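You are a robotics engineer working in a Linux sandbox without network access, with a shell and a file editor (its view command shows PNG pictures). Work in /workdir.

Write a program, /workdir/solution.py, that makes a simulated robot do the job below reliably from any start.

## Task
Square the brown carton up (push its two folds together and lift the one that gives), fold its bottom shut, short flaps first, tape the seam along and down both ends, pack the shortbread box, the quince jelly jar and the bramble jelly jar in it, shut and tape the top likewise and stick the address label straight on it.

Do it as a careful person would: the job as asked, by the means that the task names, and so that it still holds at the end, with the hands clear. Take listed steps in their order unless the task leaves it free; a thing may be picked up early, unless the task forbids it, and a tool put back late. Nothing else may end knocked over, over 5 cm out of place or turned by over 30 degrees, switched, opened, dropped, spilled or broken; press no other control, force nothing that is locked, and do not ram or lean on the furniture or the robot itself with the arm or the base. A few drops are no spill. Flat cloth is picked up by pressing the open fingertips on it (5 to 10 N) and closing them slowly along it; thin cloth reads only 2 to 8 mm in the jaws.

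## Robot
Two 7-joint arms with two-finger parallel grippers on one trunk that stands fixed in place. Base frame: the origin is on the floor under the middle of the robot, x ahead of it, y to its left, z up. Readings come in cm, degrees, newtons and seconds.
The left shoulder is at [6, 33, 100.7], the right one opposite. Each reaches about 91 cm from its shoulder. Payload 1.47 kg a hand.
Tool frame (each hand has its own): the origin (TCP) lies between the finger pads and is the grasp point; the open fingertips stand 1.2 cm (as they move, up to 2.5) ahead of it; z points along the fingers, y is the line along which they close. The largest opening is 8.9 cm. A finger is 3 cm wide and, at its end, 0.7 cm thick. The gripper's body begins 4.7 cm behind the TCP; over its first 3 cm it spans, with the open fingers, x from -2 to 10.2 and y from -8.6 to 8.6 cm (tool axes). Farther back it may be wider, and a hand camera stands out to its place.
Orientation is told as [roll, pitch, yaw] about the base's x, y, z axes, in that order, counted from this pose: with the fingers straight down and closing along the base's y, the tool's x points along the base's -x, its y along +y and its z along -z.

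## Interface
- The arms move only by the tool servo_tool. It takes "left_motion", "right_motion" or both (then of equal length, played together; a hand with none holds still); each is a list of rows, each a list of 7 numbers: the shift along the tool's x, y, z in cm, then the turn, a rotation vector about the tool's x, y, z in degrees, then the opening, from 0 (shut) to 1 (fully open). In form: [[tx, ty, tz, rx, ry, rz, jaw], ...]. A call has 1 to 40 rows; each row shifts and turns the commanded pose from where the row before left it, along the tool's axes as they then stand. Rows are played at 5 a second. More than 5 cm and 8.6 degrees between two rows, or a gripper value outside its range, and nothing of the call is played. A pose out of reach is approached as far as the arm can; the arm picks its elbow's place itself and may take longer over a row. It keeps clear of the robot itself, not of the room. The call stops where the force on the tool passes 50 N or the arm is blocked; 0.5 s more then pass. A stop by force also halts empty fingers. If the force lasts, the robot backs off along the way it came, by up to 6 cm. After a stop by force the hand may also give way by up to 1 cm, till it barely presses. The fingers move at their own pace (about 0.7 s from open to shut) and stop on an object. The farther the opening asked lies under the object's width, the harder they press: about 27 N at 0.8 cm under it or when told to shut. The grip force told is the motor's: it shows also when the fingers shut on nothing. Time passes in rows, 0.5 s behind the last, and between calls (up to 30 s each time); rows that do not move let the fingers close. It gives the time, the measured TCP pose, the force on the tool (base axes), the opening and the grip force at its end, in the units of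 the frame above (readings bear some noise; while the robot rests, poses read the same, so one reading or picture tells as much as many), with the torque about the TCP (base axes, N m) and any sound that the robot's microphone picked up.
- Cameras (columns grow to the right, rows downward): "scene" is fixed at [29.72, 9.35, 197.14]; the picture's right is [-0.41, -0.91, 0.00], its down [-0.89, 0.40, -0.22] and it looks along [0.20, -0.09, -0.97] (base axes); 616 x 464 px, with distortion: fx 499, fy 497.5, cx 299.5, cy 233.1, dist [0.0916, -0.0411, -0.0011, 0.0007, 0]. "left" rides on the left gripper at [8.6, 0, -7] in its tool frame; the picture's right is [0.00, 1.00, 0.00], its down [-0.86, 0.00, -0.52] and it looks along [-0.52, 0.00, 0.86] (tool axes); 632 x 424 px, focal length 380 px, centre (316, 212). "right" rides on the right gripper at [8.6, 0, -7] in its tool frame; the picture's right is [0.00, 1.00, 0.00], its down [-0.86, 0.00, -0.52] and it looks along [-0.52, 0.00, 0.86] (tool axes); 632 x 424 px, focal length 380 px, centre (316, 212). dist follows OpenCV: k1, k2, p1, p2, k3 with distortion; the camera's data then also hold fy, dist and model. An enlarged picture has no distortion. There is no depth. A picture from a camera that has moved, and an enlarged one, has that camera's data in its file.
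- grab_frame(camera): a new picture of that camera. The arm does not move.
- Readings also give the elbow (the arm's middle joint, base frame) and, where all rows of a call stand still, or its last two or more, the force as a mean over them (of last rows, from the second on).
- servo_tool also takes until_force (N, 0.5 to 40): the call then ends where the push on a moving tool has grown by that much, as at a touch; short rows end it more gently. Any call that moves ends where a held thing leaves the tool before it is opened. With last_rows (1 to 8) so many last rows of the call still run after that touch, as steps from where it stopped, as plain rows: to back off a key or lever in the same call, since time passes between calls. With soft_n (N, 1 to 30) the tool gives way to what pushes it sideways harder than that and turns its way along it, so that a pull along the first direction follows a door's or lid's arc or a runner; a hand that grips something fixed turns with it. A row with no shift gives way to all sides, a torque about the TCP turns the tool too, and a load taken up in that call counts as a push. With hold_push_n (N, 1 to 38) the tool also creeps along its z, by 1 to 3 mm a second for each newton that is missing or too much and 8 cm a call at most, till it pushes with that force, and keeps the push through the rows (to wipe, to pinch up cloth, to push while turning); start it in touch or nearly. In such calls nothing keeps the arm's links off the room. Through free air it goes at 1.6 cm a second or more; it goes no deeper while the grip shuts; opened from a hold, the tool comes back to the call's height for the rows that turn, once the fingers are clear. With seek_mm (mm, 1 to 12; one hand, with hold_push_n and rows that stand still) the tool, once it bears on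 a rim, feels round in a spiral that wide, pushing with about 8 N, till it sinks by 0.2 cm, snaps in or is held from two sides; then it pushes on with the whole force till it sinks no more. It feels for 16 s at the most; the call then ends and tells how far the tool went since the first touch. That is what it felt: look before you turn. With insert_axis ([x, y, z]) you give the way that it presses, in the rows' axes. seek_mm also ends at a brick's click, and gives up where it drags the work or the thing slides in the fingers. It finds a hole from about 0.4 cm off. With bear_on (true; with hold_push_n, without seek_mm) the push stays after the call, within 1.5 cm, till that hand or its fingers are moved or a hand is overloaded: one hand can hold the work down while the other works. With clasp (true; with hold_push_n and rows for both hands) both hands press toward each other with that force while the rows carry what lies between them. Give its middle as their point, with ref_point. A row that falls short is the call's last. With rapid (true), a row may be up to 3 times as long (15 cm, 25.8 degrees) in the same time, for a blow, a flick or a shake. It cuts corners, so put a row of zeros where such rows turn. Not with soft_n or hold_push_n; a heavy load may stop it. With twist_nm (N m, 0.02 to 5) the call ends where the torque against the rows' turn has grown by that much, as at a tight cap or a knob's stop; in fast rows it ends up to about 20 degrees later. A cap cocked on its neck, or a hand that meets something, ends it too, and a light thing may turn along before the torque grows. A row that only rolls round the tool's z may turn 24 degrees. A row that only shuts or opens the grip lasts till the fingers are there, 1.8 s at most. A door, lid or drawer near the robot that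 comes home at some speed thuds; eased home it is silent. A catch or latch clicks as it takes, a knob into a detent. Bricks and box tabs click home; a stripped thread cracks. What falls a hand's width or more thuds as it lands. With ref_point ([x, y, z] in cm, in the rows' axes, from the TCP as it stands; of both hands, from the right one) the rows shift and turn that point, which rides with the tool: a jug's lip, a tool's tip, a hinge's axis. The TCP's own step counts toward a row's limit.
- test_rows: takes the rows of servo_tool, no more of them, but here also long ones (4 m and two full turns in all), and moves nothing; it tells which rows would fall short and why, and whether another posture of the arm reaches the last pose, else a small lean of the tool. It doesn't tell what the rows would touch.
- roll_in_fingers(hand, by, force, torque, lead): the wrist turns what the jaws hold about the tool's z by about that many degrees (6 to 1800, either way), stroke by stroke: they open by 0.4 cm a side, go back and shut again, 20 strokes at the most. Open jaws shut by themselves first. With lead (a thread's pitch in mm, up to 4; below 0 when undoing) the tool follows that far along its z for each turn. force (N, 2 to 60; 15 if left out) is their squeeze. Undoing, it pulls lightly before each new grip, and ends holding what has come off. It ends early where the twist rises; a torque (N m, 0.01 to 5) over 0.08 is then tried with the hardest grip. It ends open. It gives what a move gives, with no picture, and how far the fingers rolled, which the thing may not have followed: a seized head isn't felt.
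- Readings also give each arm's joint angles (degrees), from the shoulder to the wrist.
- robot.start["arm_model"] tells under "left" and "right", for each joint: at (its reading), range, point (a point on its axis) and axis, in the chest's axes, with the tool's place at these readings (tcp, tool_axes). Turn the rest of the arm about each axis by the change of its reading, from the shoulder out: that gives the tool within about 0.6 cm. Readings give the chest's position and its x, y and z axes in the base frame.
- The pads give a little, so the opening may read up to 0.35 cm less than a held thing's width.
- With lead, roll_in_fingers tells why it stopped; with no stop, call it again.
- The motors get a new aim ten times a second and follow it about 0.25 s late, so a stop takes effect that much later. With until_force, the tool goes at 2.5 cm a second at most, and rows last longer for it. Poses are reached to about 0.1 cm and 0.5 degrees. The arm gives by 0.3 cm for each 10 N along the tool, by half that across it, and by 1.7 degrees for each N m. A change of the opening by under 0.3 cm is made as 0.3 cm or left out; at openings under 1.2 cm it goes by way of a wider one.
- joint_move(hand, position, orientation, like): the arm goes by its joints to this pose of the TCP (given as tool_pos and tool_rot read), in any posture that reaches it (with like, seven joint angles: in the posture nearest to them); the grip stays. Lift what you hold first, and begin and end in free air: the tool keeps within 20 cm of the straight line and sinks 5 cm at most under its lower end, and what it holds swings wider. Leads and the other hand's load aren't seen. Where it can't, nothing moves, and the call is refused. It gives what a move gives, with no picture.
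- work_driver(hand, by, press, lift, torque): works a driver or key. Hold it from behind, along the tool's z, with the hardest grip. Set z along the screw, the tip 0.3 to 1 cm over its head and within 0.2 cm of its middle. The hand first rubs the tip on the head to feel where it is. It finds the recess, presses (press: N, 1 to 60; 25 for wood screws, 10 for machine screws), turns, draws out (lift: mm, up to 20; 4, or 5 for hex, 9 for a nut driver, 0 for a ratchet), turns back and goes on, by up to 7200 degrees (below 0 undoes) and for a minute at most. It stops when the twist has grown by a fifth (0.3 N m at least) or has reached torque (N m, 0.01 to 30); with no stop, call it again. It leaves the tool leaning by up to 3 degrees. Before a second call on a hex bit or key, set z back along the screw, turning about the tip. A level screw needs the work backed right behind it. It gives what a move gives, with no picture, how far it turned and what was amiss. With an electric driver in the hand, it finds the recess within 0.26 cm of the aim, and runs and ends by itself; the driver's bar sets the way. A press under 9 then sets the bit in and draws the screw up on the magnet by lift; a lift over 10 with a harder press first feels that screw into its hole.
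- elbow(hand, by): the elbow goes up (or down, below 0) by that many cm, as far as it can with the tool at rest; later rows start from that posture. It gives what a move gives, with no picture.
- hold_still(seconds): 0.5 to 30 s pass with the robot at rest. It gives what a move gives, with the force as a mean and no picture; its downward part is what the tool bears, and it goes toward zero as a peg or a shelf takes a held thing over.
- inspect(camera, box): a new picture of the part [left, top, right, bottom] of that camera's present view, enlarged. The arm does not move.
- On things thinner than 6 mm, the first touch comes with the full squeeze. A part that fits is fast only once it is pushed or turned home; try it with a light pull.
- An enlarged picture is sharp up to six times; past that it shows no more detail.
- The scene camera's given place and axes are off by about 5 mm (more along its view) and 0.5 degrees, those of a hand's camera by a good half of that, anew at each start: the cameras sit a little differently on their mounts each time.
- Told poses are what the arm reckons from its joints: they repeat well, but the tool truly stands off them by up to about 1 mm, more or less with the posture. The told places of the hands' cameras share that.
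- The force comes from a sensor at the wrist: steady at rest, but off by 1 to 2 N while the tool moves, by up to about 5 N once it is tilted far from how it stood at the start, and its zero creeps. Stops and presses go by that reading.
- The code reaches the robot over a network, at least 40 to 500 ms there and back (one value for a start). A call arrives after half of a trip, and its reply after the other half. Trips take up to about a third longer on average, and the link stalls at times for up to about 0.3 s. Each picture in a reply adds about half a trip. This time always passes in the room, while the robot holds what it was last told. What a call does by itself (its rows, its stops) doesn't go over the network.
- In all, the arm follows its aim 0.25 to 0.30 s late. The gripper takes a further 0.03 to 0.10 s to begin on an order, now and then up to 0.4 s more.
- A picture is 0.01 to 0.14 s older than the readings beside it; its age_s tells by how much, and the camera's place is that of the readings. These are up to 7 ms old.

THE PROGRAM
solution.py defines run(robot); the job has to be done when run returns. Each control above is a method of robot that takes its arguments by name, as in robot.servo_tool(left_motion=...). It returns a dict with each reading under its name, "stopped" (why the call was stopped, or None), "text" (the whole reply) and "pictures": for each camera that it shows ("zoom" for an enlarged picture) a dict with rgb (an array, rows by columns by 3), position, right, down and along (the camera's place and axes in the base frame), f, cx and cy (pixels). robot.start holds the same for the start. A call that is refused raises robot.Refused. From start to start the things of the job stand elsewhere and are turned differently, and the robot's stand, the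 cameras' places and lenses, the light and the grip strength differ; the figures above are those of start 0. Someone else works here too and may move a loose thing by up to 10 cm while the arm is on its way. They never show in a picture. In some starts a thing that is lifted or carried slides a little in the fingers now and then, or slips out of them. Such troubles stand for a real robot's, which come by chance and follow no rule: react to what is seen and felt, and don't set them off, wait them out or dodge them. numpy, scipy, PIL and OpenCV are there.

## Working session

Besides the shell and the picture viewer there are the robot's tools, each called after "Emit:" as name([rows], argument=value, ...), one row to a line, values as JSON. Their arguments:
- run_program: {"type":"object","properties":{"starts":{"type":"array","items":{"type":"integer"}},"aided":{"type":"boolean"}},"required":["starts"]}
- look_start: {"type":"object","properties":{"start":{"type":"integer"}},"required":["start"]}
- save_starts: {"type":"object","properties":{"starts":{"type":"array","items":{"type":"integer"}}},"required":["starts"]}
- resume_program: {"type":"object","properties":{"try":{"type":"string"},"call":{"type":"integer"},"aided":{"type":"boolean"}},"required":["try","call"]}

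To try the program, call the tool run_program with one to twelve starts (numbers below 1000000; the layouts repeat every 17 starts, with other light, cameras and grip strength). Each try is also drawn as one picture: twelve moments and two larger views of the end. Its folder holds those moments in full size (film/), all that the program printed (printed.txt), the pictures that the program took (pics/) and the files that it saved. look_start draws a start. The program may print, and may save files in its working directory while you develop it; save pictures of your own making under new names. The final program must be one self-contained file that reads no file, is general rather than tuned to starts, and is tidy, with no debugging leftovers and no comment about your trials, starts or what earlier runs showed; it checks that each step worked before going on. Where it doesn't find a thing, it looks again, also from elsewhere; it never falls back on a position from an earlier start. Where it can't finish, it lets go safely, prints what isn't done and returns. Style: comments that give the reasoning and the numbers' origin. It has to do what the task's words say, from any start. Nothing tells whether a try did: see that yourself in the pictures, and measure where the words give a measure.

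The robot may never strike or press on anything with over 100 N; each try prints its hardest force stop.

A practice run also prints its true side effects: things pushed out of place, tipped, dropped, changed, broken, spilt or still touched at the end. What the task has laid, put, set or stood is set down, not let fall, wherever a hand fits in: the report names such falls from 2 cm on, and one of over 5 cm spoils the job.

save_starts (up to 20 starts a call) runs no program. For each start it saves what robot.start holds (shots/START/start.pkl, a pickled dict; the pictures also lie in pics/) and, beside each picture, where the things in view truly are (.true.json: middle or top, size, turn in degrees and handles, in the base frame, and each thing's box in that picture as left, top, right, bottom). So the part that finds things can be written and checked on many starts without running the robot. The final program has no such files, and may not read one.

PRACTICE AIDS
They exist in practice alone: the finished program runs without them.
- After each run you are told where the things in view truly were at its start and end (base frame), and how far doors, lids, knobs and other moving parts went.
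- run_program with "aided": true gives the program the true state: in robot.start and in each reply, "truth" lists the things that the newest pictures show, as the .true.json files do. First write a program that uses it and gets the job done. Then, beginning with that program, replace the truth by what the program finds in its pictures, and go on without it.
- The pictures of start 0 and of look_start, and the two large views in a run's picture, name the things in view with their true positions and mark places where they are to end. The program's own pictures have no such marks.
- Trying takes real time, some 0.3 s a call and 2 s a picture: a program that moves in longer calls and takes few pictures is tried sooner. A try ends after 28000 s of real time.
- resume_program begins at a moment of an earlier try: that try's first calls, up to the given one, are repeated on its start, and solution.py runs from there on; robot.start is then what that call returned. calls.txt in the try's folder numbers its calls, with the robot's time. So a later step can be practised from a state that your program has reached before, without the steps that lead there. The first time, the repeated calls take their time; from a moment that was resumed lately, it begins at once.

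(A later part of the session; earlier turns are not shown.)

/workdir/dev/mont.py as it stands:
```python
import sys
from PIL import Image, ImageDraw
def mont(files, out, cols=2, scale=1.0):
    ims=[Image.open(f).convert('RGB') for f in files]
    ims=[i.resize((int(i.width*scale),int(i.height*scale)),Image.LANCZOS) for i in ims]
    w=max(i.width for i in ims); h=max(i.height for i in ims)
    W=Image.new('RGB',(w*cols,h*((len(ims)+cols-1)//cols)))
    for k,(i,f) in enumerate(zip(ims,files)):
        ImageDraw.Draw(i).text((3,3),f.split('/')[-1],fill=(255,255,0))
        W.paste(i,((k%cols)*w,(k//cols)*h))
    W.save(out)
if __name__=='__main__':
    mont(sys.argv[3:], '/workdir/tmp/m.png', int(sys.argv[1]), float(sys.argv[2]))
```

Emit:
run_program(starts=[34,26,29,33,18,23,24,27,30,31], aided=true)

```text
start 34: the program ran to its end; ended at 392 s after 179 calls; force stops 0; side effects: parcel gun on the floor; picture: runs/085_start34/film.png
truly, at the start (base frame, cm): shortbread box middle [64.6, 41.2, 76.2], turned -163.0 degrees; brown carton inside top [65.5, 11.0, 80.3], turned -93.0 degrees; quince jelly jar middle [55.6, 31.9, 77.0], turned -65.0 degrees; bramble jelly jar middle [71.6, 27.9, 77.0], turned -4.0 degrees; address label middle [62.9, -43.2, 81.5], turned -75.0 degrees; brown carton right bottom flap middle [61.4, -5.4, 74.4], turned to -0.0 degrees (shut 90.0, open 0.0); brown carton back bottom flap middle [61.3, -0.9, 75.0], turned to 0.0 degrees (shut 90.0, open 0.0); brown carton back wall middle [68.9, -1.2, 75.0], turned to 178.0 degrees (shut 90.0, open 0.0); brown carton front bottom flap middle [61.8, 11.1, 74.2], turned to 0.0 degrees (shut 90.0, open 0.0); red tape gun middle [71.9, -23.8, 76.9], turned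 5.0 degrees; brown carton left bottom flap middle [62.4, 15.6, 74.8], turned to 0.0 degrees (shut 90.0, open 0.0); brown carton back top flap middle [76.5, -1.5, 75.0], turned to 0.0 degrees (shut 90.0, open 0.0); label stand middle [65.5, -42.5, 77.7], turned -75.0 degrees; brown carton left wall middle [69.6, 15.3, 74.8], turned to 2.0 degrees (shut 90.0, open 0.0)
truly, at the end (base frame, cm): brown carton middle [53.5, 2.2, 84.6], turned -67.0 degrees; brown carton inside top [59.2, 4.6, 88.6], turned -67.0 degrees; bramble jelly jar middle [71.6, 27.9, 77.0], turned -4.0 degrees; address label middle [62.9, -43.2, 81.5], turned -75.0 degrees; brown carton left bottom flap middle [56.3, 11.6, 89.0], turned to 86.2 degrees (shut 90.0, open 0.0); brown carton left wall middle [55.1, 14.5, 84.6], turned to 89.7 degrees (shut 90.0, open 0.0); brown carton back bottom flap middle [62.8, 6.1, 91.2], turned to 49.6 degrees (shut 90.0, open 0.0); brown carton front bottom flap middle [55.7, 3.1, 91.2], turned to 49.0 degrees (shut 90.0, open 0.0); brown carton left top flap middle [55.1, 14.5, 77.4], turned to 0.0 degrees (shut 90.0, open 0.0); label stand middle [65.5, -42.5, 77.7], turned -75.0 degrees; brown carton back wall middle [64.9, 7.0, 84.6], turned to 90.3 degrees (shut 90.0, open 0.0); brown carton right bottom flap middle [62.2, -2.4, 89.0], turned to 86.3 degrees (shut 90.0, open 0.0); brown carton right wall middle [63.4, -5.2, 84.6], turned to 89.7 degrees (shut 90.0, open 0.0); brown carton back top flap middle [64.9, 7.0, 77.0], turned to 1.0 degrees (shut 90.0, open 0.0); brown carton right top flap middle [63.4, -5.2, 77.4], turned to -0.0 degrees (shut 90.0, open 0.0); brown carton front top flap middle [53.5, 2.3, 77.0], turned to 0.4 degrees (shut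 90.0, open 0.0)
truly, parts that move: brown carton right bottom flap turns from 90 (shut) to 0 (open) degrees: -0 at the start, -0 to 113.5 on the way, 86.3 at the end; brown carton back bottom flap turns from 90 (shut) to 0 (open) degrees: 0 at the start, 0 to 91.4 on the way, 49.6 at the end; brown carton back wall turns from 90 (shut) to 0 (open) degrees: 178 at the start, 45 to 178 on the way, 90.3 at the end; brown carton front bottom flap turns from 90 (shut) to 0 (open) degrees: 0 at the start, 0 to 90.5 on the way, 49 at the end; brown carton left bottom flap turns from 90 (shut) to 0 (open) degrees: 0 at the start, 0 to 114 on the way, 86.2 at the end; brown carton back top flap turns from 90 (shut) to 0 (open) degrees: 0 at the start, -6.1 to 2 on the way, 1 at the end; brown carton left wall turns from 90 (shut) to 0 (open) degrees: 2 at the start, 2 to 135 on the way, 89.7 at the end; brown carton left top flap turns from 90 (shut) to 0 (open) degrees: 0 at the start, 0 to 0 on the way, 0 at the end
The carton is packed, taped and labelled.

start 26: the program ran to its end; ended at 393 s after 182 calls; force stops 0; side effects: parcel gun on the floor; picture: runs/085_start26/film.png
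truly, at the start (base frame, cm): brown carton middle [63.1, 8.6, 74.2], turned -84.0 degrees; shortbread box middle [75.5, 30.1, 76.2], turned -141.0 degrees; brown carton inside top [59.2, 8.2, 80.3], turned -84.0 degrees; quince jelly jar middle [63.8, 24.5, 77.0], turned -90.0 degrees; bramble jelly jar middle [60.6, 37.9, 77.0], turned -154.0 degrees; address label middle [65.4, -40.3, 81.5], turned -126.0 degrees; brown carton back bottom flap middle [56.8, -4.1, 75.0], turned to 0.0 degrees (shut 90.0, open 0.0); brown carton front bottom flap middle [55.5, 7.8, 74.2], turned to 0.0 degrees (shut 90.0, open 0.0); brown carton back wall middle [64.4, -3.3, 75.0], turned to 178.0 degrees (shut 90.0, open 0.0); brown carton left bottom flap middle [55.5, 12.4, 74.8], turned to 0.0 degrees (shut 90.0, open 0.0); brown carton left wall middle [62.7, 13.1, 74.8], turned to 2.0 degrees (shut 90.0, open 0.0); brown carton back top flap middle [72.0, -2.5, 75.0], turned to 0.0 degrees (shut 90.0, open 0.0); brown carton front top flap middle [70.7, 9.4, 74.2], turned to 0.0 degrees (shut 90.0, open 0.0); red tape gun middle [71.9, -23.8, 76.9], turned 5.0 degrees; brown carton left top flap middle [69.9, 13.8, 74.8], turned to 0.0 degrees (shut 90.0, open 0.0)
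truly, at the end (base frame, cm): brown carton middle [59.8, -0.9, 84.6], turned -46.0 degrees; shortbread box middle [75.5, 30.1, 76.2], turned -141.0 degrees; brown carton inside top [64.3, 3.4, 88.6], turned -46.0 degrees; quince jelly jar middle [69.6, 39.6, 77.0], turned -90.0 degrees; bramble jelly jar middle [60.6, 37.9, 77.0], turned -154.0 degrees; address label middle [65.4, -40.3, 81.5], turned -126.0 degrees; brown carton left bottom flap middle [58.9, 8.9, 89.0], turned to 86.0 degrees (shut 90.0, open 0.0); brown carton left wall middle [56.8, 11.1, 84.6], turned to 89.8 degrees (shut 90.0, open 0.0); brown carton back bottom flap middle [67.0, 6.1, 91.2], turned to 49.4 degrees (shut 90.0, open 0.0); label stand middle [67.6, -41.9, 77.7], turned -126.0 degrees; brown carton front bottom flap middle [61.5, 0.7, 91.3], turned to 47.9 degrees (shut 90.0, open 0.0); brown carton back wall middle [68.7, 7.8, 84.6], turned to 90.2 degrees (shut 90.0, open 0.0); brown carton left top flap middle [56.8, 11.1, 77.4], turned to 0.0 degrees (shut 90.0, open 0.0); brown carton right bottom flap middle [69.6, -2.0, 89.0], turned to 86.2 degrees (shut 90.0, open 0.0); brown carton right wall middle [71.7, -4.2, 84.6], turned to 89.8 degrees (shut 90.0, open 0.0); brown carton back top flap middle [68.6, 7.7, 77.0], turned to 1.3 degrees (shut 90.0, open 0.0)
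truly, parts that move: brown carton back bottom flap turns from 90 (shut) to 0 (open) degrees: 0 at the start, 0 to 91.7 on the way, 49.4 at the end; brown carton front bottom flap turns from 90 (shut) to 0 (open) degrees: 0 at the start, 0 to 90.5 on the way, 47.9 at the end; brown carton back wall turns from 90 (shut) to 0 (open) degrees: 178 at the start, 45 to 178 on the way, 90.2 at the end; brown carton left bottom flap turns from 90 (shut) to 0 (open) degrees: 0 at the start, 0 to 114 on the way, 86 at the end; brown carton left wall turns from 90 (shut) to 0 (open) degrees: 2 at the start, 2 to 135 on the way, 89.8 at the end; brown carton back top flap turns from 90 (shut) to 0 (open) degrees: 0 at the start, -4.9 to 1.5 on the way, 1.3 at the end; brown carton front top flap turns from 90 (shut) to 0 (open) degrees: 0 at the start, 0 to 4.4 on the way, 0.6 at the end; brown carton left top flap turns from 90 (shut) to 0 (open) degrees: 0 at the start, 0 to 0 on the way, 0 at the end
The carton is packed, taped and labelled.

start 29: the program ran to its end; ended at 509 s after 231 calls; force stops 0; side effects: parcel gun on the floor; picture: runs/085_start29/film.png
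truly, at the start (base frame, cm): brown carton middle [63.1, 5.5, 74.2], turned -93.0 degrees; shortbread box middle [80.2, 31.0, 76.2], turned -96.0 degrees; brown carton inside top [59.1, 5.7, 80.3], turned -93.0 degrees; quince jelly jar middle [64.6, 27.2, 77.0], turned -2.0 degrees; bramble jelly jar middle [59.7, 41.1, 77.0], turned 84.0 degrees; address label middle [76.6, -40.1, 81.5], turned -84.0 degrees; brown carton back bottom flap middle [54.7, -6.1, 75.0], turned to 0.0 degrees (shut 90.0, open 0.0); brown carton back wall middle [62.3, -6.5, 75.0], turned to 178.0 degrees (shut 90.0, open 0.0); brown carton front bottom flap middle [55.4, 5.9, 74.2], turned to 0.0 degrees (shut 90.0, open 0.0); brown carton left bottom flap middle [56.1, 10.4, 74.8], turned to 0.0 degrees (shut 90.0, open 0.0); brown carton back top flap middle [70.0, -7.0, 75.0], turned to 0.0 degrees (shut 90.0, open 0.0); brown carton left wall middle [63.3, 10.0, 74.8], turned to 2.0 degrees (shut 90.0, open 0.0); red tape gun middle [71.9, -23.8, 76.9], turned 5.0 degrees; brown carton front top flap middle [70.7, 5.0, 74.2], turned to 0.0 degrees (shut 90.0, open 0.0); brown carton left top flap middle [70.6, 9.5, 74.8], turned to 0.0 degrees (shut 90.0, open 0.0)
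truly, at the end (base frame, cm): brown carton middle [59.1, 6.5, 84.6], turned -37.0 degrees; shortbread box middle [71.6, 40.7, 76.2], turned -95.0 degrees; brown carton inside top [62.9, 11.4, 88.6], turned -37.0 degrees; quince jelly jar middle [70.3, 27.0, 77.0], turned -2.0 degrees; bramble jelly jar middle [59.7, 41.1, 77.0], turned 84.0 degrees; address label middle [76.6, -40.1, 81.5], turned -84.0 degrees; brown carton left bottom flap middle [56.9, 16.0, 89.0], turned to 86.1 degrees (shut 90.0, open 0.0); brown carton back bottom flap middle [65.3, 14.4, 91.2], turned to 49.3 degrees (shut 90.0, open 0.0); brown carton left wall middle [54.5, 17.9, 84.6], turned to 89.5 degrees (shut 90.0, open 0.0); brown carton front bottom flap middle [60.5, 8.2, 91.3], turned to 46.4 degrees (shut 90.0, open 0.0); brown carton back wall middle [66.7, 16.2, 84.6], turned to 90.5 degrees (shut 90.0, open 0.0); brown carton left top flap middle [54.5, 17.9, 77.4], turned to 0.0 degrees (shut 90.0, open 0.0); brown carton right bottom flap middle [69.0, 6.7, 89.0], turned to 86.4 degrees (shut 90.0, open 0.0); brown carton back top flap middle [66.7, 16.2, 77.0], turned to 1.2 degrees (shut 90.0, open 0.0); brown carton right wall middle [71.4, 4.9, 84.6], turned to 89.5 degrees (shut 90.0, open 0.0); brown carton front top flap middle [59.2, 6.5, 77.0], turned to 0.5 degrees (shut 90.0, open 0.0)
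truly, parts that move: brown carton back bottom flap turns from 90 (shut) to 0 (open) degrees: 0 at the start, 0 to 91.5 on the way, 49.3 at the end; brown carton back wall turns from 90 (shut) to 0 (open) degrees: 178 at the start, 45 to 178 on the way, 90.5 at the end; brown carton front bottom flap turns from 90 (shut) to 0 (open) degrees: 0 at the start, 0 to 90.5 on the way, 46.4 at the end; brown carton left bottom flap turns from 90 (shut) to 0 (open) degrees: 0 at the start, 0 to 114 on the way, 86.1 at the end; brown carton back top flap turns from 90 (shut) to 0 (open) degrees: 0 at the start, -5.9 to 1.6 on the way, 1.2 at the end; brown carton left wall turns from 90 (shut) to 0 (open) degrees: 2 at the start, 2 to 135 on the way, 89.5 at the end; brown carton front top flap turns from 90 (shut) to 0 (open) degrees: 0 at the start, 0 to 6.9 on the way, 0.5 at the end; brown carton left top flap turns from 90 (shut) to 0 (open) degrees: 0 at the start, 0 to 0 on the way, 0 at the end
The carton is packed, taped and labelled.

start 33: the program ran to its end; ended at 488 s after 192 calls; force stops 0; side effects: none; picture: runs/085_start33/film.png
truly, at the start (base frame, cm): shortbread box middle [64.9, 14.6, 76.2], turned -12.0 degrees; brown carton inside top [60.5, -12.8, 80.3], turned -119.0 degrees; quince jelly jar middle [68.5, 5.4, 77.0], turned -150.0 degrees; bramble jelly jar middle [69.6, 27.0, 77.0], turned -109.0 degrees; address label middle [59.7, -60.7, 81.5], turned -87.0 degrees; brown carton back bottom flap middle [51.5, -21.4, 75.0], turned to 0.0 degrees (shut 90.0, open 0.0); brown carton back wall middle [58.1, -25.2, 75.0], turned to 178.0 degrees (shut 90.0, open 0.0); brown carton front bottom flap middle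 [57.3, -11.0, 74.2], turned to 0.0 degrees (shut 90.0, open 0.0); brown carton left bottom flap middle [59.9, -7.2, 74.8], turned to 0.0 degrees (shut 90.0, open 0.0); brown carton back top flap middle [64.7, -28.9, 75.0], turned to 0.0 degrees (shut 90.0, open 0.0); brown carton left wall middle [66.2, -10.8, 74.8], turned to 2.0 degrees (shut 90.0, open 0.0)
truly, at the end (base frame, cm): brown carton middle [56.1, -7.8, 84.6], turned -62.0 degrees; brown carton inside top [61.6, -4.9, 88.6], turned -62.0 degrees; quince jelly jar middle [70.1, 16.3, 77.0], turned -150.0 degrees; bramble jelly jar middle [69.6, 27.0, 77.0], turned -109.0 degrees; address label middle [59.7, -60.7, 81.5], turned -87.0 degrees; brown carton right bottom flap middle [65.2, -11.6, 89.0], turned to 86.2 degrees (shut 90.0, open 0.0); brown carton front bottom flap middle [58.2, -6.7, 91.2], turned to 48.8 degrees (shut 90.0, open 0.0); brown carton right wall middle [66.6, -14.3, 84.6], turned to 89.8 degrees (shut 90.0, open 0.0); brown carton back bottom flap middle [65.0, -3.1, 91.2], turned to 49.8 degrees (shut 90.0, open 0.0); brown carton left bottom flap middle [58.1, 1.9, 89.0], turned to 86.1 degrees (shut 90.0, open 0.0); brown carton left wall middle [56.6, 4.6, 84.6], turned to 89.8 degrees (shut 90.0, open 0.0); red tape gun middle [66.2, -53.6, 80.5], turned 94.0 degrees; brown carton right top flap middle [66.6, -14.3, 77.4], turned to -0.0 degrees (shut 90.0, open 0.0); brown carton front top flap middle [56.2, -7.7, 77.0], turned to 0.7 degrees (shut 90.0, open 0.0); brown carton back wall middle [67.1, -2.0, 84.6], turned to 90.2 degrees (shut 90.0, open 0.0); brown carton left top flap middle [56.6, 4.6, 77.4], turned to 0.0 degrees (shut 90.0, open 0.0)
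truly, parts that move: brown carton back bottom flap turns from 90 (shut) to 0 (open) degrees: 0 at the start, 0 to 91.6 on the way, 49.8 at the end; brown carton back wall turns from 90 (shut) to 0 (open) degrees: 178 at the start, 45 to 178 on the way, 90.2 at the end; brown carton front bottom flap turns from 90 (shut) to 0 (open) degrees: 0 at the start, 0 to 90.5 on the way, 48.8 at the end; brown carton left bottom flap turns from 90 (shut) to 0 (open) degrees: 0 at the start, 0 to 113.7 on the way, 86.1 at the end; brown carton back top flap turns from 90 (shut) to 0 (open) degrees: 0 at the start, -6.5 to 2.1 on the way, 1.3 at the end; brown carton left wall turns from 90 (shut) to 0 (open) degrees: 2 at the start, 2 to 135 on the way, 89.8 at the end; brown carton front top flap turns from 90 (shut) to 0 (open) degrees: 0 at the start, 0 to 4.8 on the way, 0.7 at the end; brown carton left top flap turns from 90 (shut) to 0 (open) degrees: 0 at the start, 0 to 0 on the way, 0 at the end
The carton is packed, taped and labelled.

start 18: the program ran to its end; ended at 406 s after 180 calls; force stops 0; side effects: none; picture: runs/085_start18/film.png
truly, at the start (base frame, cm): brown carton middle [61.6, 18.0, 74.2], turned -82.0 degrees; shortbread box middle [65.6, 47.2, 76.2], turned 8.0 degrees; brown carton inside top [57.7, 17.4, 80.3], turned -82.0 degrees; quince jelly jar middle [61.3, 36.7, 77.0], turned 139.0 degrees; bramble jelly jar middle [77.8, 28.8, 77.0], turned 150.0 degrees; address label middle [61.9, -36.2, 81.5], turned -78.0 degrees; brown carton back bottom flap middle [55.7, 5.0, 75.0], turned to 0.0 degrees (shut 90.0, open 0.0); brown carton back wall middle [63.2, 6.1, 75.0], turned to 178.0 degrees (shut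 90.0, open 0.0); brown carton left bottom flap middle [53.8, 21.4, 74.8], turned to 0.0 degrees (shut 90.0, open 0.0); brown carton back top flap middle [70.8, 7.1, 75.0], turned to 0.0 degrees (shut 90.0, open 0.0); brown carton left wall middle [60.9, 22.4, 74.8], turned to 2.0 degrees (shut 90.0, open 0.0); brown carton front bottom flap middle [54.0, 16.9, 74.2], turned to 0.0 degrees (shut 90.0, open 0.0); red tape gun middle [71.9, -18.8, 76.9], turned 5.0 degrees; brown carton left top flap middle [68.1, 23.4, 74.8], turned to 0.0 degrees (shut 90.0, open 0.0); brown carton front top flap middle [69.1, 19.0, 74.2], turned to 0.0 degrees (shut 90.0, open 0.0); label stand middle [64.5, -35.6, 77.7], turned -78.0 degrees
truly, at the end (base frame, cm): brown carton middle [55.5, 4.1, 84.6], turned -49.0 degrees; shortbread box middle [65.6, 47.2, 76.2], turned 8.0 degrees; brown carton inside top [60.2, 8.2, 88.6], turned -49.0 degrees; quince jelly jar middle [70.1, 36.0, 77.0], turned 139.0 degrees; bramble jelly jar middle [77.8, 28.8, 77.0], turned 150.0 degrees; address label middle [61.9, -36.2, 81.5], turned -78.0 degrees; brown carton left bottom flap middle [55.2, 13.9, 89.0], turned to 86.1 degrees (shut 90.0, open 0.0); brown carton left wall middle [53.2, 16.2, 84.6], turned to 90.0 degrees (shut 90.0, open 0.0); brown carton back bottom flap middle [63.1, 10.7, 91.2], turned to 49.5 degrees (shut 90.0, open 0.0); brown carton front bottom flap middle [57.3, 5.6, 91.2], turned to 48.6 degrees (shut 90.0, open 0.0); brown carton back wall middle [64.8, 12.3, 84.6], turned to 90.0 degrees (shut 90.0, open 0.0); label stand middle [64.5, -35.6, 77.7], turned -78.0 degrees; brown carton left top flap middle [53.2, 16.2, 77.4], turned to 0.0 degrees (shut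 90.0, open 0.0); brown carton right bottom flap middle [65.2, 2.4, 89.0], turned to 86.1 degrees (shut 90.0, open 0.0); brown carton right wall middle [67.3, 0.2, 84.6], turned to 90.0 degrees (shut 90.0, open 0.0); brown carton front top flap middle [55.6, 4.1, 77.0], turned to 0.4 degrees (shut 90.0, open 0.0)
truly, parts that move: brown carton back bottom flap turns from 90 (shut) to 0 (open) degrees: 0 at the start, 0 to 91.6 on the way, 49.5 at the end; brown carton back wall turns from 90 (shut) to 0 (open) degrees: 178 at the start, 45 to 178 on the way, 90 at the end; brown carton left bottom flap turns from 90 (shut) to 0 (open) degrees: 0 at the start, 0 to 114.3 on the way, 86.1 at the end; brown carton back top flap turns from 90 (shut) to 0 (open) degrees: 0 at the start, -1.8 to 1.4 on the way, 0.5 at the end; brown carton left wall turns from 90 (shut) to 0 (open) degrees: 2 at the start, 2 to 135 on the way, 90 at the end; brown carton front bottom flap turns from 90 (shut) to 0 (open) degrees: 0 at the start, 0 to 90.5 on the way, 48.6 at the end; brown carton left top flap turns from 90 (shut) to 0 (open) degrees: 0 at the start, 0 to 0 on the way, 0 at the end; brown carton front top flap turns from 90 (shut) to 0 (open) degrees: 0 at the start, 0 to 5.5 on the way, 0.4 at the end
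The carton is packed, taped and labelled.

start 23: the program ran to its end; ended at 440 s after 198 calls; force stops 0; side effects: none; picture: runs/085_start23/film.png
truly, at the start (base frame, cm): brown carton middle [66.4, 1.6, 74.2], turned -69.0 degrees; shortbread box middle [75.1, 32.3, 76.2], turned -120.0 degrees; brown carton inside top [62.7, 0.2, 80.3], turned -69.0 degrees; quince jelly jar middle [60.0, 21.8, 77.0], turned -177.0 degrees; bramble jelly jar middle [70.8, 19.6, 77.0], turned 42.0 degrees; address label middle [70.4, -46.1, 81.5], turned -116.0 degrees; brown carton back bottom flap middle [63.5, -12.3, 75.0], turned to 0.0 degrees (shut 90.0, open 0.0); brown carton right bottom flap middle [65.5, -16.4, 74.4], turned to -0.0 degrees (shut 90.0, open 0.0); brown carton front bottom flap middle [59.2, -1.1, 74.2], turned to 0.0 degrees (shut 90.0, open 0.0); brown carton left bottom flap middle [58.0, 3.2, 74.8], turned to 0.0 degrees (shut 90.0, open 0.0); brown carton back wall middle [70.6, -9.6, 75.0], turned to 178.0 degrees (shut 90.0, open 0.0); brown carton left wall middle [64.8, 5.8, 74.8], turned to 2.0 degrees (shut 90.0, open 0.0); red tape gun middle [71.9, -28.8, 76.9], turned 5.0 degrees
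truly, at the end (base frame, cm): brown carton middle [56.1, -7.0, 84.6], turned -63.0 degrees; shortbread box middle [75.1, 32.3, 76.2], turned -120.0 degrees; brown carton inside top [61.6, -4.2, 88.6], turned -63.0 degrees; quince jelly jar middle [60.2, 30.9, 77.0], turned -177.0 degrees; bramble jelly jar middle [70.9, 21.1, 77.0], turned 42.0 degrees; address label middle [70.4, -46.1, 81.5], turned -116.0 degrees; brown carton right bottom flap middle [65.1, -10.9, 89.0], turned to 86.0 degrees (shut 90.0, open 0.0); brown carton front bottom flap middle [58.1, -6.0, 91.3], turned to 46.8 degrees (shut 90.0, open 0.0); brown carton right wall middle [66.5, -13.6, 84.6], turned to 90.1 degrees (shut 90.0, open 0.0); brown carton left bottom flap middle [58.2, 2.6, 89.0], turned to 86.3 degrees (shut 90.0, open 0.0); brown carton left wall middle [56.7, 5.4, 84.6], turned to 90.1 degrees (shut 90.0, open 0.0); brown carton back bottom flap middle [65.0, -2.4, 91.2], turned to 49.9 degrees (shut 90.0, open 0.0); red tape gun middle [74.6, -20.1, 76.9], turned -148.0 degrees; brown carton right top flap middle [66.5, -13.6, 77.4], turned to -0.0 degrees (shut 90.0, open 0.0); brown carton front top flap middle [56.2, -7.0, 77.0], turned to 0.5 degrees (shut 90.0, open 0.0); label stand middle [72.9, -47.3, 77.7], turned -116.0 degrees
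truly, parts that move: brown carton back bottom flap turns from 90 (shut) to 0 (open) degrees: 0 at the start, 0 to 91.5 on the way, 49.9 at the end; brown carton right bottom flap turns from 90 (shut) to 0 (open) degrees: -0 at the start, -0 to 114.3 on the way, 86 at the end; brown carton front bottom flap turns from 90 (shut) to 0 (open) degrees: 0 at the start, 0 to 90.5 on the way, 46.8 at the end; brown carton left bottom flap turns from 90 (shut) to 0 (open) degrees: 0 at the start, 0 to 113.9 on the way, 86.3 at the end; brown carton back wall turns from 90 (shut) to 0 (open) degrees: 178 at the start, 45 to 178 on the way, 89.9 at the end; brown carton left wall turns from 90 (shut) to 0 (open) degrees: 2 at the start, 2 to 135 on the way, 90.1 at the end; brown carton left top flap turns from 90 (shut) to 0 (open) degrees: 0 at the start, 0 to 0 on the way, 0 at the end; brown carton back top flap turns from 90 (shut) to 0 (open) degrees: 0 at the start, -3.2 to 1.6 on the way, 0.3 at the end
The carton is packed, taped and labelled.

start 24: the program ran to its end; ended at 423 s after 184 calls; force stops 0; side effects: none; picture: runs/085_start24/film.png
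truly, at the start (base frame, cm): brown carton middle [61.8, 20.3, 74.2], turned -75.0 degrees; shortbread box middle [75.4, 40.4, 76.2], turned -26.0 degrees; brown carton inside top [58.0, 19.3, 80.3], turned -75.0 degrees; quince jelly jar middle [62.7, 39.0, 77.0], turned -6.0 degrees; bramble jelly jar middle [57.9, 55.7, 77.0], turned -175.0 degrees; address label middle [66.7, -32.0, 81.5], turned -125.0 degrees; brown carton back bottom flap middle [57.5, 6.8, 75.0], turned to 0.0 degrees (shut 90.0, open 0.0); brown carton left bottom flap middle [53.6, 22.8, 74.8], turned to 0.0 degrees (shut 90.0, open 0.0); brown carton front bottom flap middle [54.4, 18.4, 74.2], turned to 0.0 degrees (shut 90.0, open 0.0); brown carton left wall middle [60.6, 24.7, 74.8], turned to 2.0 degrees (shut 90.0, open 0.0); brown carton back wall middle [64.9, 8.8, 75.0], turned to 178.0 degrees (shut 90.0, open 0.0); red tape gun middle [71.9, -13.8, 76.9], turned 5.0 degrees; brown carton left top flap middle [67.6, 26.6, 74.8], turned to 0.0 degrees (shut 90.0, open 0.0); brown carton back top flap middle [72.3, 10.8, 75.0], turned to 0.0 degrees (shut 90.0, open 0.0); brown carton front top flap middle [69.2, 22.3, 74.2], turned to 0.0 degrees (shut 90.0, open 0.0); label stand middle [68.9, -33.5, 77.7], turned -125.0 degrees
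truly, at the end (base frame, cm): brown carton middle [56.8, 7.4, 84.6], turned -51.0 degrees; shortbread box middle [75.4, 40.4, 76.2], turned -26.0 degrees; brown carton inside top [61.6, 11.3, 88.6], turned -51.0 degrees; quince jelly jar middle [62.6, 46.6, 77.0], turned -5.0 degrees; bramble jelly jar middle [57.9, 55.7, 77.0], turned -175.0 degrees; address label middle [66.7, -32.0, 81.5], turned -125.0 degrees; brown carton left bottom flap middle [56.8, 17.3, 89.0], turned to 86.1 degrees (shut 90.0, open 0.0); brown carton left wall middle [54.8, 19.7, 84.6], turned to 89.9 degrees (shut 90.0, open 0.0); brown carton back bottom flap middle [64.6, 13.8, 91.2], turned to 49.4 degrees (shut 90.0, open 0.0); brown carton front bottom flap middle [58.5, 8.9, 91.3], turned to 48.1 degrees (shut 90.0, open 0.0); brown carton back wall middle [66.4, 15.2, 84.6], turned to 90.1 degrees (shut 90.0, open 0.0); brown carton left top flap middle [54.8, 19.7, 77.4], turned to 0.0 degrees (shut 90.0, open 0.0); label stand middle [68.9, -33.5, 77.7], turned -125.0 degrees; brown carton right bottom flap middle [66.4, 5.4, 89.0], turned to 86.1 degrees (shut 90.0, open 0.0); brown carton back top flap middle [66.3, 15.2, 77.0], turned to 0.6 degrees (shut 90.0, open 0.0); red tape gun middle [73.8, -18.5, 76.7], turned 175.0 degrees
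truly, parts that move: brown carton back bottom flap turns from 90 (shut) to 0 (open) degrees: 0 at the start, 0 to 91.4 on the way, 49.4 at the end; brown carton left bottom flap turns from 90 (shut) to 0 (open) degrees: 0 at the start, 0 to 114.6 on the way, 86.1 at the end; brown carton front bottom flap turns from 90 (shut) to 0 (open) degrees: 0 at the start, 0 to 90.5 on the way, 48.1 at the end; brown carton left wall turns from 90 (shut) to 0 (open) degrees: 2 at the start, 2 to 135 on the way, 89.9 at the end; brown carton back wall turns from 90 (shut) to 0 (open) degrees: 178 at the start, 45 to 178 on the way, 90.1 at the end; brown carton left top flap turns from 90 (shut) to 0 (open) degrees: 0 at the start, 0 to 0 on the way, 0 at the end; brown carton back top flap turns from 90 (shut) to 0 (open) degrees: 0 at the start, -3.6 to 1.8 on the way, 0.6 at the end; brown carton front top flap turns from 90 (shut) to 0 (open) degrees: 0 at the start, 0 to 4.8 on the way, 0.5 at the end
The carton is packed, taped and labelled.

start 27: the program ran to its end; ended at 406 s after 184 calls; force stops 0; side effects: none; picture: runs/085_start27/film.png
truly, at the start (base frame, cm): brown carton middle [69.6, 13.1, 74.2], turned -93.0 degrees; shortbread box middle [74.4, 40.1, 76.2], turned 44.0 degrees; brown carton inside top [65.7, 13.2, 80.3], turned -93.0 degrees; quince jelly jar middle [71.7, 29.5, 77.0], turned 78.0 degrees; bramble jelly jar middle [59.6, 46.8, 77.0], turned 139.0 degrees; address label middle [72.6, -37.1, 81.5], turned -77.0 degrees; brown carton back bottom flap middle [61.4, 1.4, 75.0], turned to 0.0 degrees (shut 90.0, open 0.0); brown carton back wall middle [69.1, 1.1, 75.0], turned to 178.0 degrees (shut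 90.0, open 0.0); brown carton front bottom flap middle [62.0, 13.4, 74.2], turned to 0.0 degrees (shut 90.0, open 0.0); red tape gun middle [71.9, -18.8, 76.9], turned 5.0 degrees; brown carton left bottom flap middle [62.6, 17.9, 74.8], turned to 0.0 degrees (shut 90.0, open 0.0); brown carton back top flap middle [76.7, 0.7, 75.0], turned to 0.0 degrees (shut 90.0, open 0.0); brown carton left wall middle [69.8, 17.6, 74.8], turned to 2.0 degrees (shut 90.0, open 0.0)
truly, at the end (base frame, cm): brown carton middle [54.4, 8.2, 84.6], turned -64.0 degrees; shortbread box middle [74.4, 40.1, 76.2], turned 44.0 degrees; brown carton inside top [59.9, 10.9, 88.6], turned -64.0 degrees; quince jelly jar middle [69.4, 49.5, 77.0], turned 78.0 degrees; address label middle [72.6, -37.1, 81.5], turned -77.0 degrees; brown carton left bottom flap middle [56.6, 17.8, 89.0], turned to 86.3 degrees (shut 90.0, open 0.0); brown carton left wall middle [55.3, 20.6, 84.6], turned to 90.1 degrees (shut 90.0, open 0.0); brown carton back bottom flap middle [63.4, 12.7, 91.2], turned to 49.4 degrees (shut 90.0, open 0.0); brown carton front bottom flap middle [56.3, 9.2, 91.3], turned to 46.1 degrees (shut 90.0, open 0.0); red tape gun middle [59.3, -26.7, 78.9], turned -157.0 degrees; brown carton back wall middle [65.5, 13.7, 84.6], turned to 89.9 degrees (shut 90.0, open 0.0); brown carton left top flap middle [55.3, 20.6, 77.4], turned to 0.0 degrees (shut 90.0, open 0.0); brown carton right bottom flap middle [63.2, 4.1, 89.0], turned to 85.9 degrees (shut 90.0, open 0.0); label stand middle [75.2, -36.5, 77.7], turned -77.0 degrees; brown carton front top flap middle [54.4, 8.2, 77.0], turned to 0.8 degrees (shut 90.0, open 0.0); brown carton right wall middle [64.6, 1.3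, 84.6], turned to 90.1 degrees (shut 90.0, open 0.0)
truly, parts that move: brown carton back bottom flap turns from 90 (shut) to 0 (open) degrees: 0 at the start, 0 to 91.3 on the way, 49.4 at the end; brown carton back wall turns from 90 (shut) to 0 (open) degrees: 178 at the start, 45 to 178 on the way, 89.9 at the end; brown carton front bottom flap turns from 90 (shut) to 0 (open) degrees: 0 at the start, 0 to 90.5 on the way, 46.1 at the end; brown carton left bottom flap turns from 90 (shut) to 0 (open) degrees: 0 at the start, 0 to 114.2 on the way, 86.3 at the end; brown carton back top flap turns from 90 (shut) to 0 (open) degrees: 0 at the start, -3.6 to 1.5 on the way, 0.8 at the end; brown carton left wall turns from 90 (shut) to 0 (open) degrees: 2 at the start, 2 to 135 on the way, 90.1 at the end; brown carton left top flap turns from 90 (shut) to 0 (open) degrees: 0 at the start, 0 to 0 on the way, 0 at the end; brown carton front top flap turns from 90 (shut) to 0 (open) degrees: 0 at the start, 0 to 5.7 on the way, 0.8 at the end
The carton is packed, taped and labelled.

start 30: the program ran to its end; ended at 417 s after 197 calls; force stops 0; side effects: none; picture: runs/085_start30/film.png
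truly, at the start (base frame, cm): brown carton middle [69.0, 15.5, 74.2], turned -103.0 degrees; shortbread box middle [78.0, 35.6, 76.2], turned 115.0 degrees; brown carton inside top [65.2, 16.4, 80.3], turned -103.0 degrees; quince jelly jar middle [63.5, 36.3, 77.0], turned 1.0 degrees; bramble jelly jar middle [57.3, 51.8, 77.0], turned -129.0 degrees; address label middle [61.2, -36.4, 81.5], turned -59.0 degrees; brown carton right bottom flap middle [58.3, 1.1, 74.4], turned to -0.0 degrees (shut 90.0, open 0.0); brown carton back bottom flap middle [58.9, 5.6, 75.0], turned to 0.0 degrees (shut 90.0, open 0.0); brown carton back wall middle [66.4, 3.9, 75.0], turned to 178.0 degrees (shut 90.0, open 0.0); brown carton left bottom flap middle [63.0, 21.6, 74.8], turned to 0.0 degrees (shut 90.0, open 0.0); brown carton front bottom flap middle [61.6, 17.2, 74.2], turned to 0.0 degrees (shut 90.0, open 0.0); brown carton back top flap middle [73.8, 2.2, 75.0], turned to 0.0 degrees (shut 90.0, open 0.0); red tape gun middle [71.9, -18.8, 76.9], turned 5.0 degrees; brown carton left wall middle [70.0, 19.9, 74.8], turned to 2.0 degrees (shut 90.0, open 0.0); label stand middle [63.5, -35.0, 77.7], turned -59.0 degrees; brown carton front top flap middle [76.5, 13.8, 74.2], turned to 0.0 degrees (shut 90.0, open 0.0)
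truly, at the end (base frame, cm): brown carton middle [56.5, 3.0, 84.6], turned -54.0 degrees; shortbread box middle [74.0, 35.7, 76.2], turned 116.0 degrees; brown carton inside top [61.5, 6.6, 88.6], turned -54.0 degrees; quince jelly jar middle [63.8, 41.5, 77.0], turned 1.0 degrees; bramble jelly jar middle [57.3, 51.8, 77.0], turned -129.0 degrees; address label middle [61.2, -36.4, 81.5], turned -59.0 degrees; brown carton left bottom flap middle [57.1, 12.8, 89.0], turned to 86.2 degrees (shut 90.0, open 0.0); brown carton left wall middle [55.3, 15.3, 84.6], turned to 90.0 degrees (shut 90.0, open 0.0); brown carton back bottom flap middle [64.6, 8.8, 91.2], turned to 49.3 degrees (shut 90.0, open 0.0); red tape gun middle [69.1, -29.5, 79.3], turned 89.0 degrees; brown carton front bottom flap middle [58.3, 4.3, 91.3], turned to 47.2 degrees (shut 90.0, open 0.0); label stand middle [63.5, -35.0, 77.7], turned -59.0 degrees; brown carton back wall middle [66.5, 10.2, 84.6], turned to 90.0 degrees (shut 90.0, open 0.0); brown carton left top flap middle [55.3, 15.3, 77.4], turned to 0.0 degrees (shut 90.0, open 0.0); brown carton right bottom flap middle [65.9, 0.4, 89.0], turned to 86.0 degrees (shut 90.0, open 0.0); brown carton back top flap middle [66.5, 10.2, 77.0], turned to 1.1 degrees (shut 90.0, open 0.0)
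truly, parts that move: brown carton right bottom flap turns from 90 (shut) to 0 (open) degrees: -0 at the start, -0 to 113.8 on the way, 86 at the end; brown carton back bottom flap turns from 90 (shut) to 0 (open) degrees: 0 at the start, 0 to 90.4 on the way, 49.3 at the end; brown carton back wall turns from 90 (shut) to 0 (open) degrees: 178 at the start, 45 to 178 on the way, 90 at the end; brown carton left bottom flap turns from 90 (shut) to 0 (open) degrees: 0 at the start, 0 to 114.9 on the way, 86.2 at the end; brown carton front bottom flap turns from 90 (shut) to 0 (open) degrees: 0 at the start, 0 to 90.5 on the way, 47.2 at the end; brown carton back top flap turns from 90 (shut) to 0 (open) degrees: 0 at the start, -4.7 to 1.4 on the way, 1.1 at the end; brown carton left wall turns from 90 (shut) to 0 (open) degrees: 2 at the start, 2 to 135 on the way, 90 at the end; brown carton front top flap turns from 90 (shut) to 0 (open) degrees: 0 at the start, 0 to 4.2 on the way, 0.5 at the end
The carton is packed, taped and labelled.

start 31: the program ran to its end; ended at 445 s after 200 calls; force stops 0; side effects: none; picture: runs/085_start31/film.png
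truly, at the start (base frame, cm): brown carton middle [62.9, -3.2, 74.2], turned -96.0 degrees; shortbread box middle [78.1, 17.1, 76.2], turned 78.0 degrees; brown carton inside top [59.0, -2.8, 80.3], turned -96.0 degrees; quince jelly jar middle [58.7, 18.5, 77.0], turned -88.0 degrees; bramble jelly jar middle [56.5, 30.4, 77.0], turned 97.0 degrees; address label middle [73.0, -49.1, 81.5], turned -88.0 degrees; brown carton right bottom flap middle [53.9, -18.8, 74.4], turned to -0.0 degrees (shut 90.0, open 0.0); brown carton back bottom flap middle [54.0, -14.3, 75.0], turned to 0.0 degrees (shut 90.0, open 0.0); brown carton back wall middle [61.6, -15.1, 75.0], turned to 178.0 degrees (shut 90.0, open 0.0); brown carton back top flap middle [69.2, -16.0, 75.0], turned to 0.0 degrees (shut 90.0, open 0.0); red tape gun middle [71.9, -33.8, 76.9], turned 5.0 degrees; brown carton front bottom flap middle [55.3, -2.3, 74.2], turned to 0.0 degrees (shut 90.0, open 0.0); brown carton left bottom flap middle [56.2, 2.1, 74.8], turned to 0.0 degrees (shut 90.0, open 0.0); brown carton front top flap middle [70.5, -4.0, 74.2], turned to 0.0 degrees (shut 90.0, open 0.0); brown carton left wall middle [63.4, 1.3, 74.8], turned to 2.0 degrees (shut 90.0, open 0.0); brown carton left top flap middle [70.6, 0.5, 74.8], turned to 0.0 degrees (shut 90.0, open 0.0)
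truly, at the end (base frame, cm): brown carton middle [55.9, -7.5, 84.6], turned -64.0 degrees; shortbread box middle [73.8, 32.6, 76.2], turned 78.0 degrees; brown carton inside top [61.4, -4.7, 88.6], turned -64.0 degrees; quince jelly jar middle [64.3, 26.4, 77.0], turned -88.0 degrees; bramble jelly jar middle [56.5, 30.4, 77.0], turned 97.0 degrees; address label middle [73.0, -49.1, 81.5], turned -88.0 degrees; brown carton right bottom flap middle [64.8, -11.6, 89.0], turned to 86.0 degrees (shut 90.0, open 0.0); brown carton front bottom flap middle [57.9, -6.5, 91.3], turned to 47.0 degrees (shut 90.0, open 0.0); brown carton right wall middle [66.2, -14.3, 84.6], turned to 90.1 degrees (shut 90.0, open 0.0); red tape gun middle [61.9, -33.2, 76.7], turned 76.0 degrees; brown carton back bottom flap middle [64.9, -3.0, 91.2], turned to 49.6 degrees (shut 90.0, open 0.0); brown carton left bottom flap middle [58.1, 2.1, 89.0], turned to 86.3 degrees (shut 90.0, open 0.0); brown carton left wall middle [56.7, 4.9, 84.6], turned to 90.1 degrees (shut 90.0, open 0.0); brown carton right top flap middle [66.1, -14.3, 77.4], turned to 0.4 degrees (shut 90.0, open 0.0); brown carton front top flap middle [55.9, -7.5, 77.0], turned to 0.8 degrees (shut 90.0, open 0.0); brown carton back wall middle [67.0, -2.0, 84.6], turned to 89.9 degrees (shut 90.0, open 0.0)
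truly, parts that move: brown carton right bottom flap turns from 90 (shut) to 0 (open) degrees: -0 at the start, -0 to 114.1 on the way, 86 at the end; brown carton back bottom flap turns from 90 (shut) to 0 (open) degrees: 0 at the start, 0 to 91.6 on the way, 49.6 at the end; brown carton back wall turns from 90 (shut) to 0 (open) degrees: 178 at the start, 45 to 178 on the way, 89.9 at the end; brown carton back top flap turns from 90 (shut) to 0 (open) degrees: 0 at the start, -1.5 to 1.7 on the way, 0.4 at the end; brown carton front bottom flap turns from 90 (shut) to 0 (open) degrees: 0 at the start, 0 to 90.5 on the way, 47 at the end; brown carton left bottom flap turns from 90 (shut) to 0 (open) degrees: 0 at the start, 0 to 113.6 on the way, 86.3 at the end; brown carton front top flap turns from 90 (shut) to 0 (open) degrees: 0 at the start, -0.9 to 6.3 on the way, 0.8 at the end; brown carton left wall turns from 90 (shut) to 0 (open) degrees: 2 at the start, 2 to 135 on the way, 90.1 at the end
The carton is packed, taped and labelled.
```

```bash
cd /workdir; grep -H LAND runs/085*/log.txt | cut -c10-170; fs=""; for s in 34 26 29 33 18 23 24 27 30 31; do fs="$fs $(ls runs/085_start$s/v*_right.png | tail -1)"; done; python dev/mont.py 3 0.6 $fs
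```

```text
start18/log.txt:   LAND 11 ([71.9, -18.8, 76.9], 5.0, 0, [[62.7, -21.3, 76.9]]) ([55.5, 4.1, 84.6], -49.0, 90)
start23/log.txt:   LAND 13 ([71.9, -28.8, 76.9], 5.0, 0, [[62.7, -31.3, 76.9]]) ([56.1, -7.0, 84.6], -63.0, 90)
start24/log.txt:   LAND 14 ([71.9, -13.8, 76.9], 5.0, 0, [[62.7, -16.3, 76.9]]) ([56.8, 7.4, 84.6], -51.0, 90)
start26/log.txt:   LAND 7 ([71.9, -23.8, 76.9], 5.0, 0, [[62.7, -26.3, 76.9]]) ([59.8, -0.9, 84.6], -46.0, 90)
start27/log.txt:   LAND 15 ([59.3, -26.7, 78.9], -157.0, 90, [[67.9, -23.1, 77.2]]) ([54.4, 8.2, 84.6], -64.0, 90)
start29/log.txt:   LAND 8 ([71.9, -23.8, 76.9], 5.0, 0, [[62.7, -26.3, 76.9]]) ([59.1, 6.5, 84.6], -37.0, 90)
start30/log.txt:   LAND 16 ([71.9, -18.8, 76.9], 5.0, 0, [[62.7, -21.3, 76.9]]) ([56.5, 3.0, 84.6], -54.0, 90)
start31/log.txt:   LAND 16 ([71.9, -33.8, 76.9], 5.0, 0, [[62.7, -36.3, 76.9]]) ([55.9, -7.5, 84.6], -64.0, 90)
start33/log.txt:   LAND 9 ([71.9, -43.8, 76.9], 5.0, 0, [[62.7, -46.3, 76.9]]) ([56.1, -7.8, 84.6], -62.0, 90)
start34/log.txt:   LAND 6 ([71.9, -23.8, 76.9], 5.0, 0, [[62.7, -26.3, 76.9]]) ([53.5, 2.2, 84.6], -67.0, 90)
```

View /workdir/tmp/m.png

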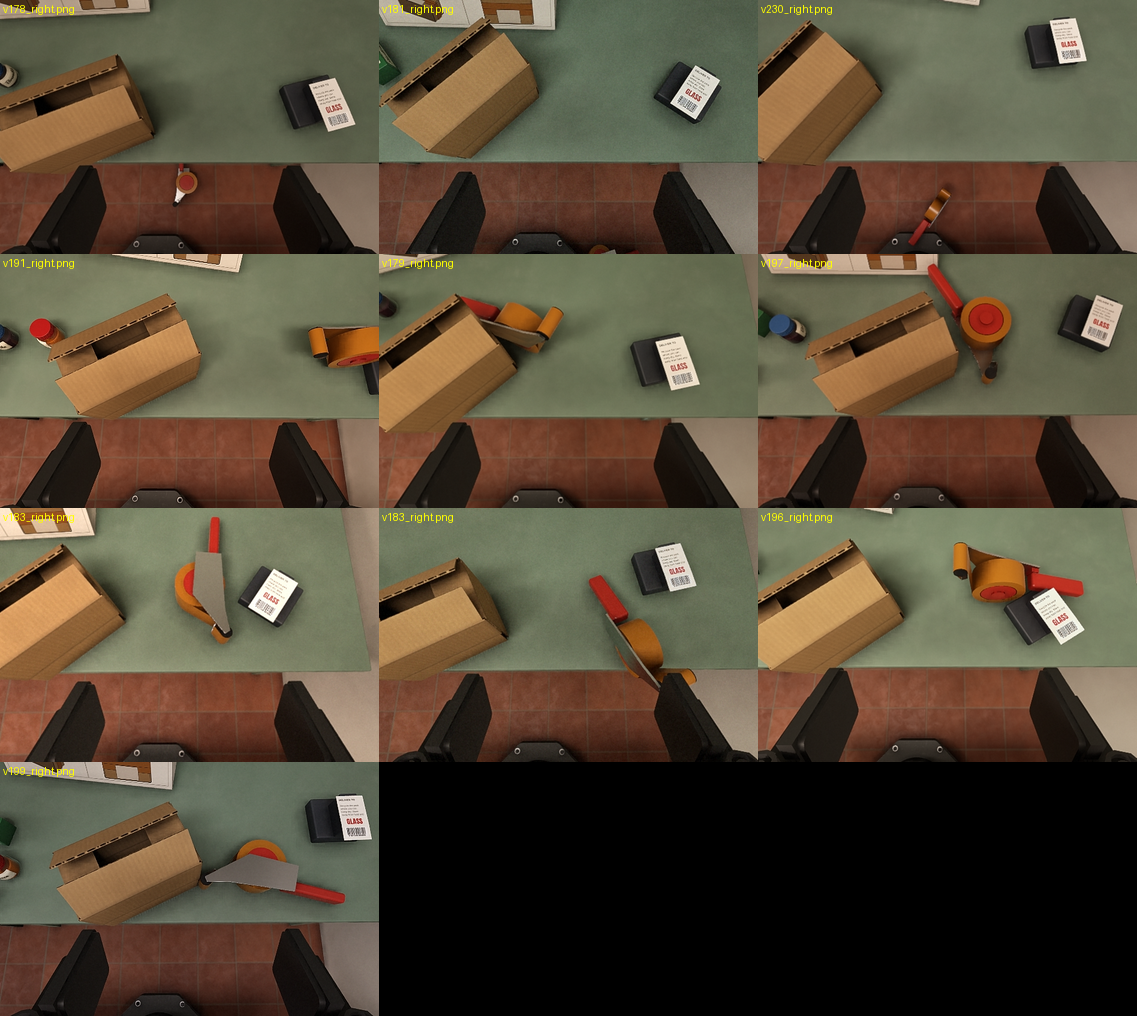

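```bash
cd /workdir; for s in 34 26 29 33 24 27; do echo == $s; src/lg 085:$s "drop:|withdraw" | tail -6 | cut -c1-110; done; for r in 074 075; do src/lg $r "FIT red|Dropped" | tail -4 | cut -c1-120; done
```

```text
== 34
170 [376] drop:1880 R 65.6,-26.1,77.1 F -0,1,0 w2.2
171 [379] drop:1881 R 59.6,-17.0,94.5 F -0,2,-5 w2.2
172 [381] drop:1882 R 59.6,-16.9,94.5 F -0,2,-0 w2.6
173 [382] drop:1882 R 59.6,-16.9,94.5 F -0,2,-1 w2.6 heard: thud, thud
174 [383] withdraw:837 R 57.3,-18.8,102.0 F -1,2,-0 w2.6
175 [387] withdraw:842 R 54.9,-31.0,106.0 F -1,0,-0 w2.6
== 26
173 [381] drop:1881 R 62.6,-15.1,96.1 F -0,0,-5 w2.2
174 [382] drop:1882 R 62.6,-15.0,96.1 F 1,2,-1 w2.8
175 [383] drop:1882 R 62.6,-15.0,96.1 F 0,2,-1 w2.8
176 [384] withdraw:837 R 61.8,-17.5,101.6 F 0,1,-1 w2.6 stopped in row 4 (right hand): the held thing left the
177 [385] withdraw:837 L 55.0,31.0,106.0 F 0,-0,0 w8.9 R 61.6,-17.6,102.0 F 0,1,-1 w2.6 heard: thud
178 [388] withdraw:842 R 55.0,-31.0,106.0 F 1,0,0 w2.6
== 29
222 [491] drop:1880 R 65.6,-26.1,77.2 F 0,-0,-0 w2.2
223 [495] drop:1881 R 64.6,-14.6,97.0 F -0,-0,-4 w2.2
224 [497] drop:1882 R 64.6,-14.5,97.1 F 0,-0,-0 w2.6
225 [498] drop:1882 R 64.6,-14.5,97.1 F 0,-1,-0 w2.6 heard: thud, thud
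226 [500] withdraw:837 R 65.6,-17.6,102.0 F 0,-0,-0 w2.6
227 [503] withdraw:842 R 55.0,-31.0,106.0 F 0,0,0 w2.6
== 33
183 [467] drop:1880 R 65.3,-46.1,77.2 F 1,0,0 w2.2
184 [472] drop:1881 R 66.7,-51.5,97.4 F -0,-0,-4 w2.2
185 [474] drop:1882 R 66.7,-51.5,97.3 F -0,-0,-0 w2.6
186 [476] drop:1882 R 66.7,-51.5,97.4 F -0,-0,0 w2.6
187 [478] withdraw:837 R 66.2,-48.1,102.1 F 0,-0,0 w2.6
188 [481] withdraw:842 R 54.9,-31.0,106.0 F 0,-0,0 w2.6
== 24
175 [408] drop:1881 R 69.6,-9.2,98.3 F -1,-1,-4 w2.2
176 [411] drop:1882 R 69.7,-9.4,98.3 F -1,-0,0 w2.8
177 [412] drop:1882 R 69.7,-9.4,98.3 F -1,-0,0 w2.8
178 [413] withdraw:837 R 66.4,-10.8,101.7 F -0,-1,-0 w2.6 stopped in row 4 (right hand): the held thing left t
179 [414] withdraw:837 L 55.0,31.0,106.0 F 0,0,0 w8.9 R 66.4,-10.7,102.1 F -0,-0,-0 w2.6
180 [417] withdraw:842 R 55.0,-31.0,106.0 F -1,-1,-0 w2.6
== 27
175 [392] drop:1881 R 66.1,-17.7,99.4 F 2,-1,-4 w2.2
176 [393] drop:1882 R 66.1,-17.6,99.3 F 2,-1,-0 w2.8
177 [394] drop:1882 R 66.1,-17.7,99.3 F 2,-1,0 w2.8
178 [395] withdraw:837 R 62.6,-18.9,100.8 F 2,-1,-3 w2.7 stopped in row 3 (right hand): the held thing left th
179 [396] withdraw:837 L 55.0,31.0,106.0 F -0,0,0 w8.9 R 62.3,-18.9,101.9 F 2,-1,-3 w2.7
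180 [401] withdraw:842 R 55.0,-30.9,106.0 F 1,0,-0 w2.5
   FIT red lv5.0 [] -> [62.61, -26.2] 4.4 [] m0.99
   FIT red lv5.0 [] -> [62.61, -26.19] 4.5 [] m0.99
   FIT red lv5.0 [] -> [62.69, -26.29] 4.2 [] m0.99
   FIT red lv5.0 [] -> [62.55, -26.27] 4.5 [] m0.98
   FIT red lv5.0 [] -> [78.59, -7.28] -126.2 [] m0.93
   FIT red lv5.0 [] -> [78.6, -7.26] -126.2 [] m0.93
   FIT red lv5.0 [] -> [78.56, -7.28] -126.0 [] m0.93
   FIT red lv5.0 [] -> [78.63, -7.28] -126.4 [] m0.93
```

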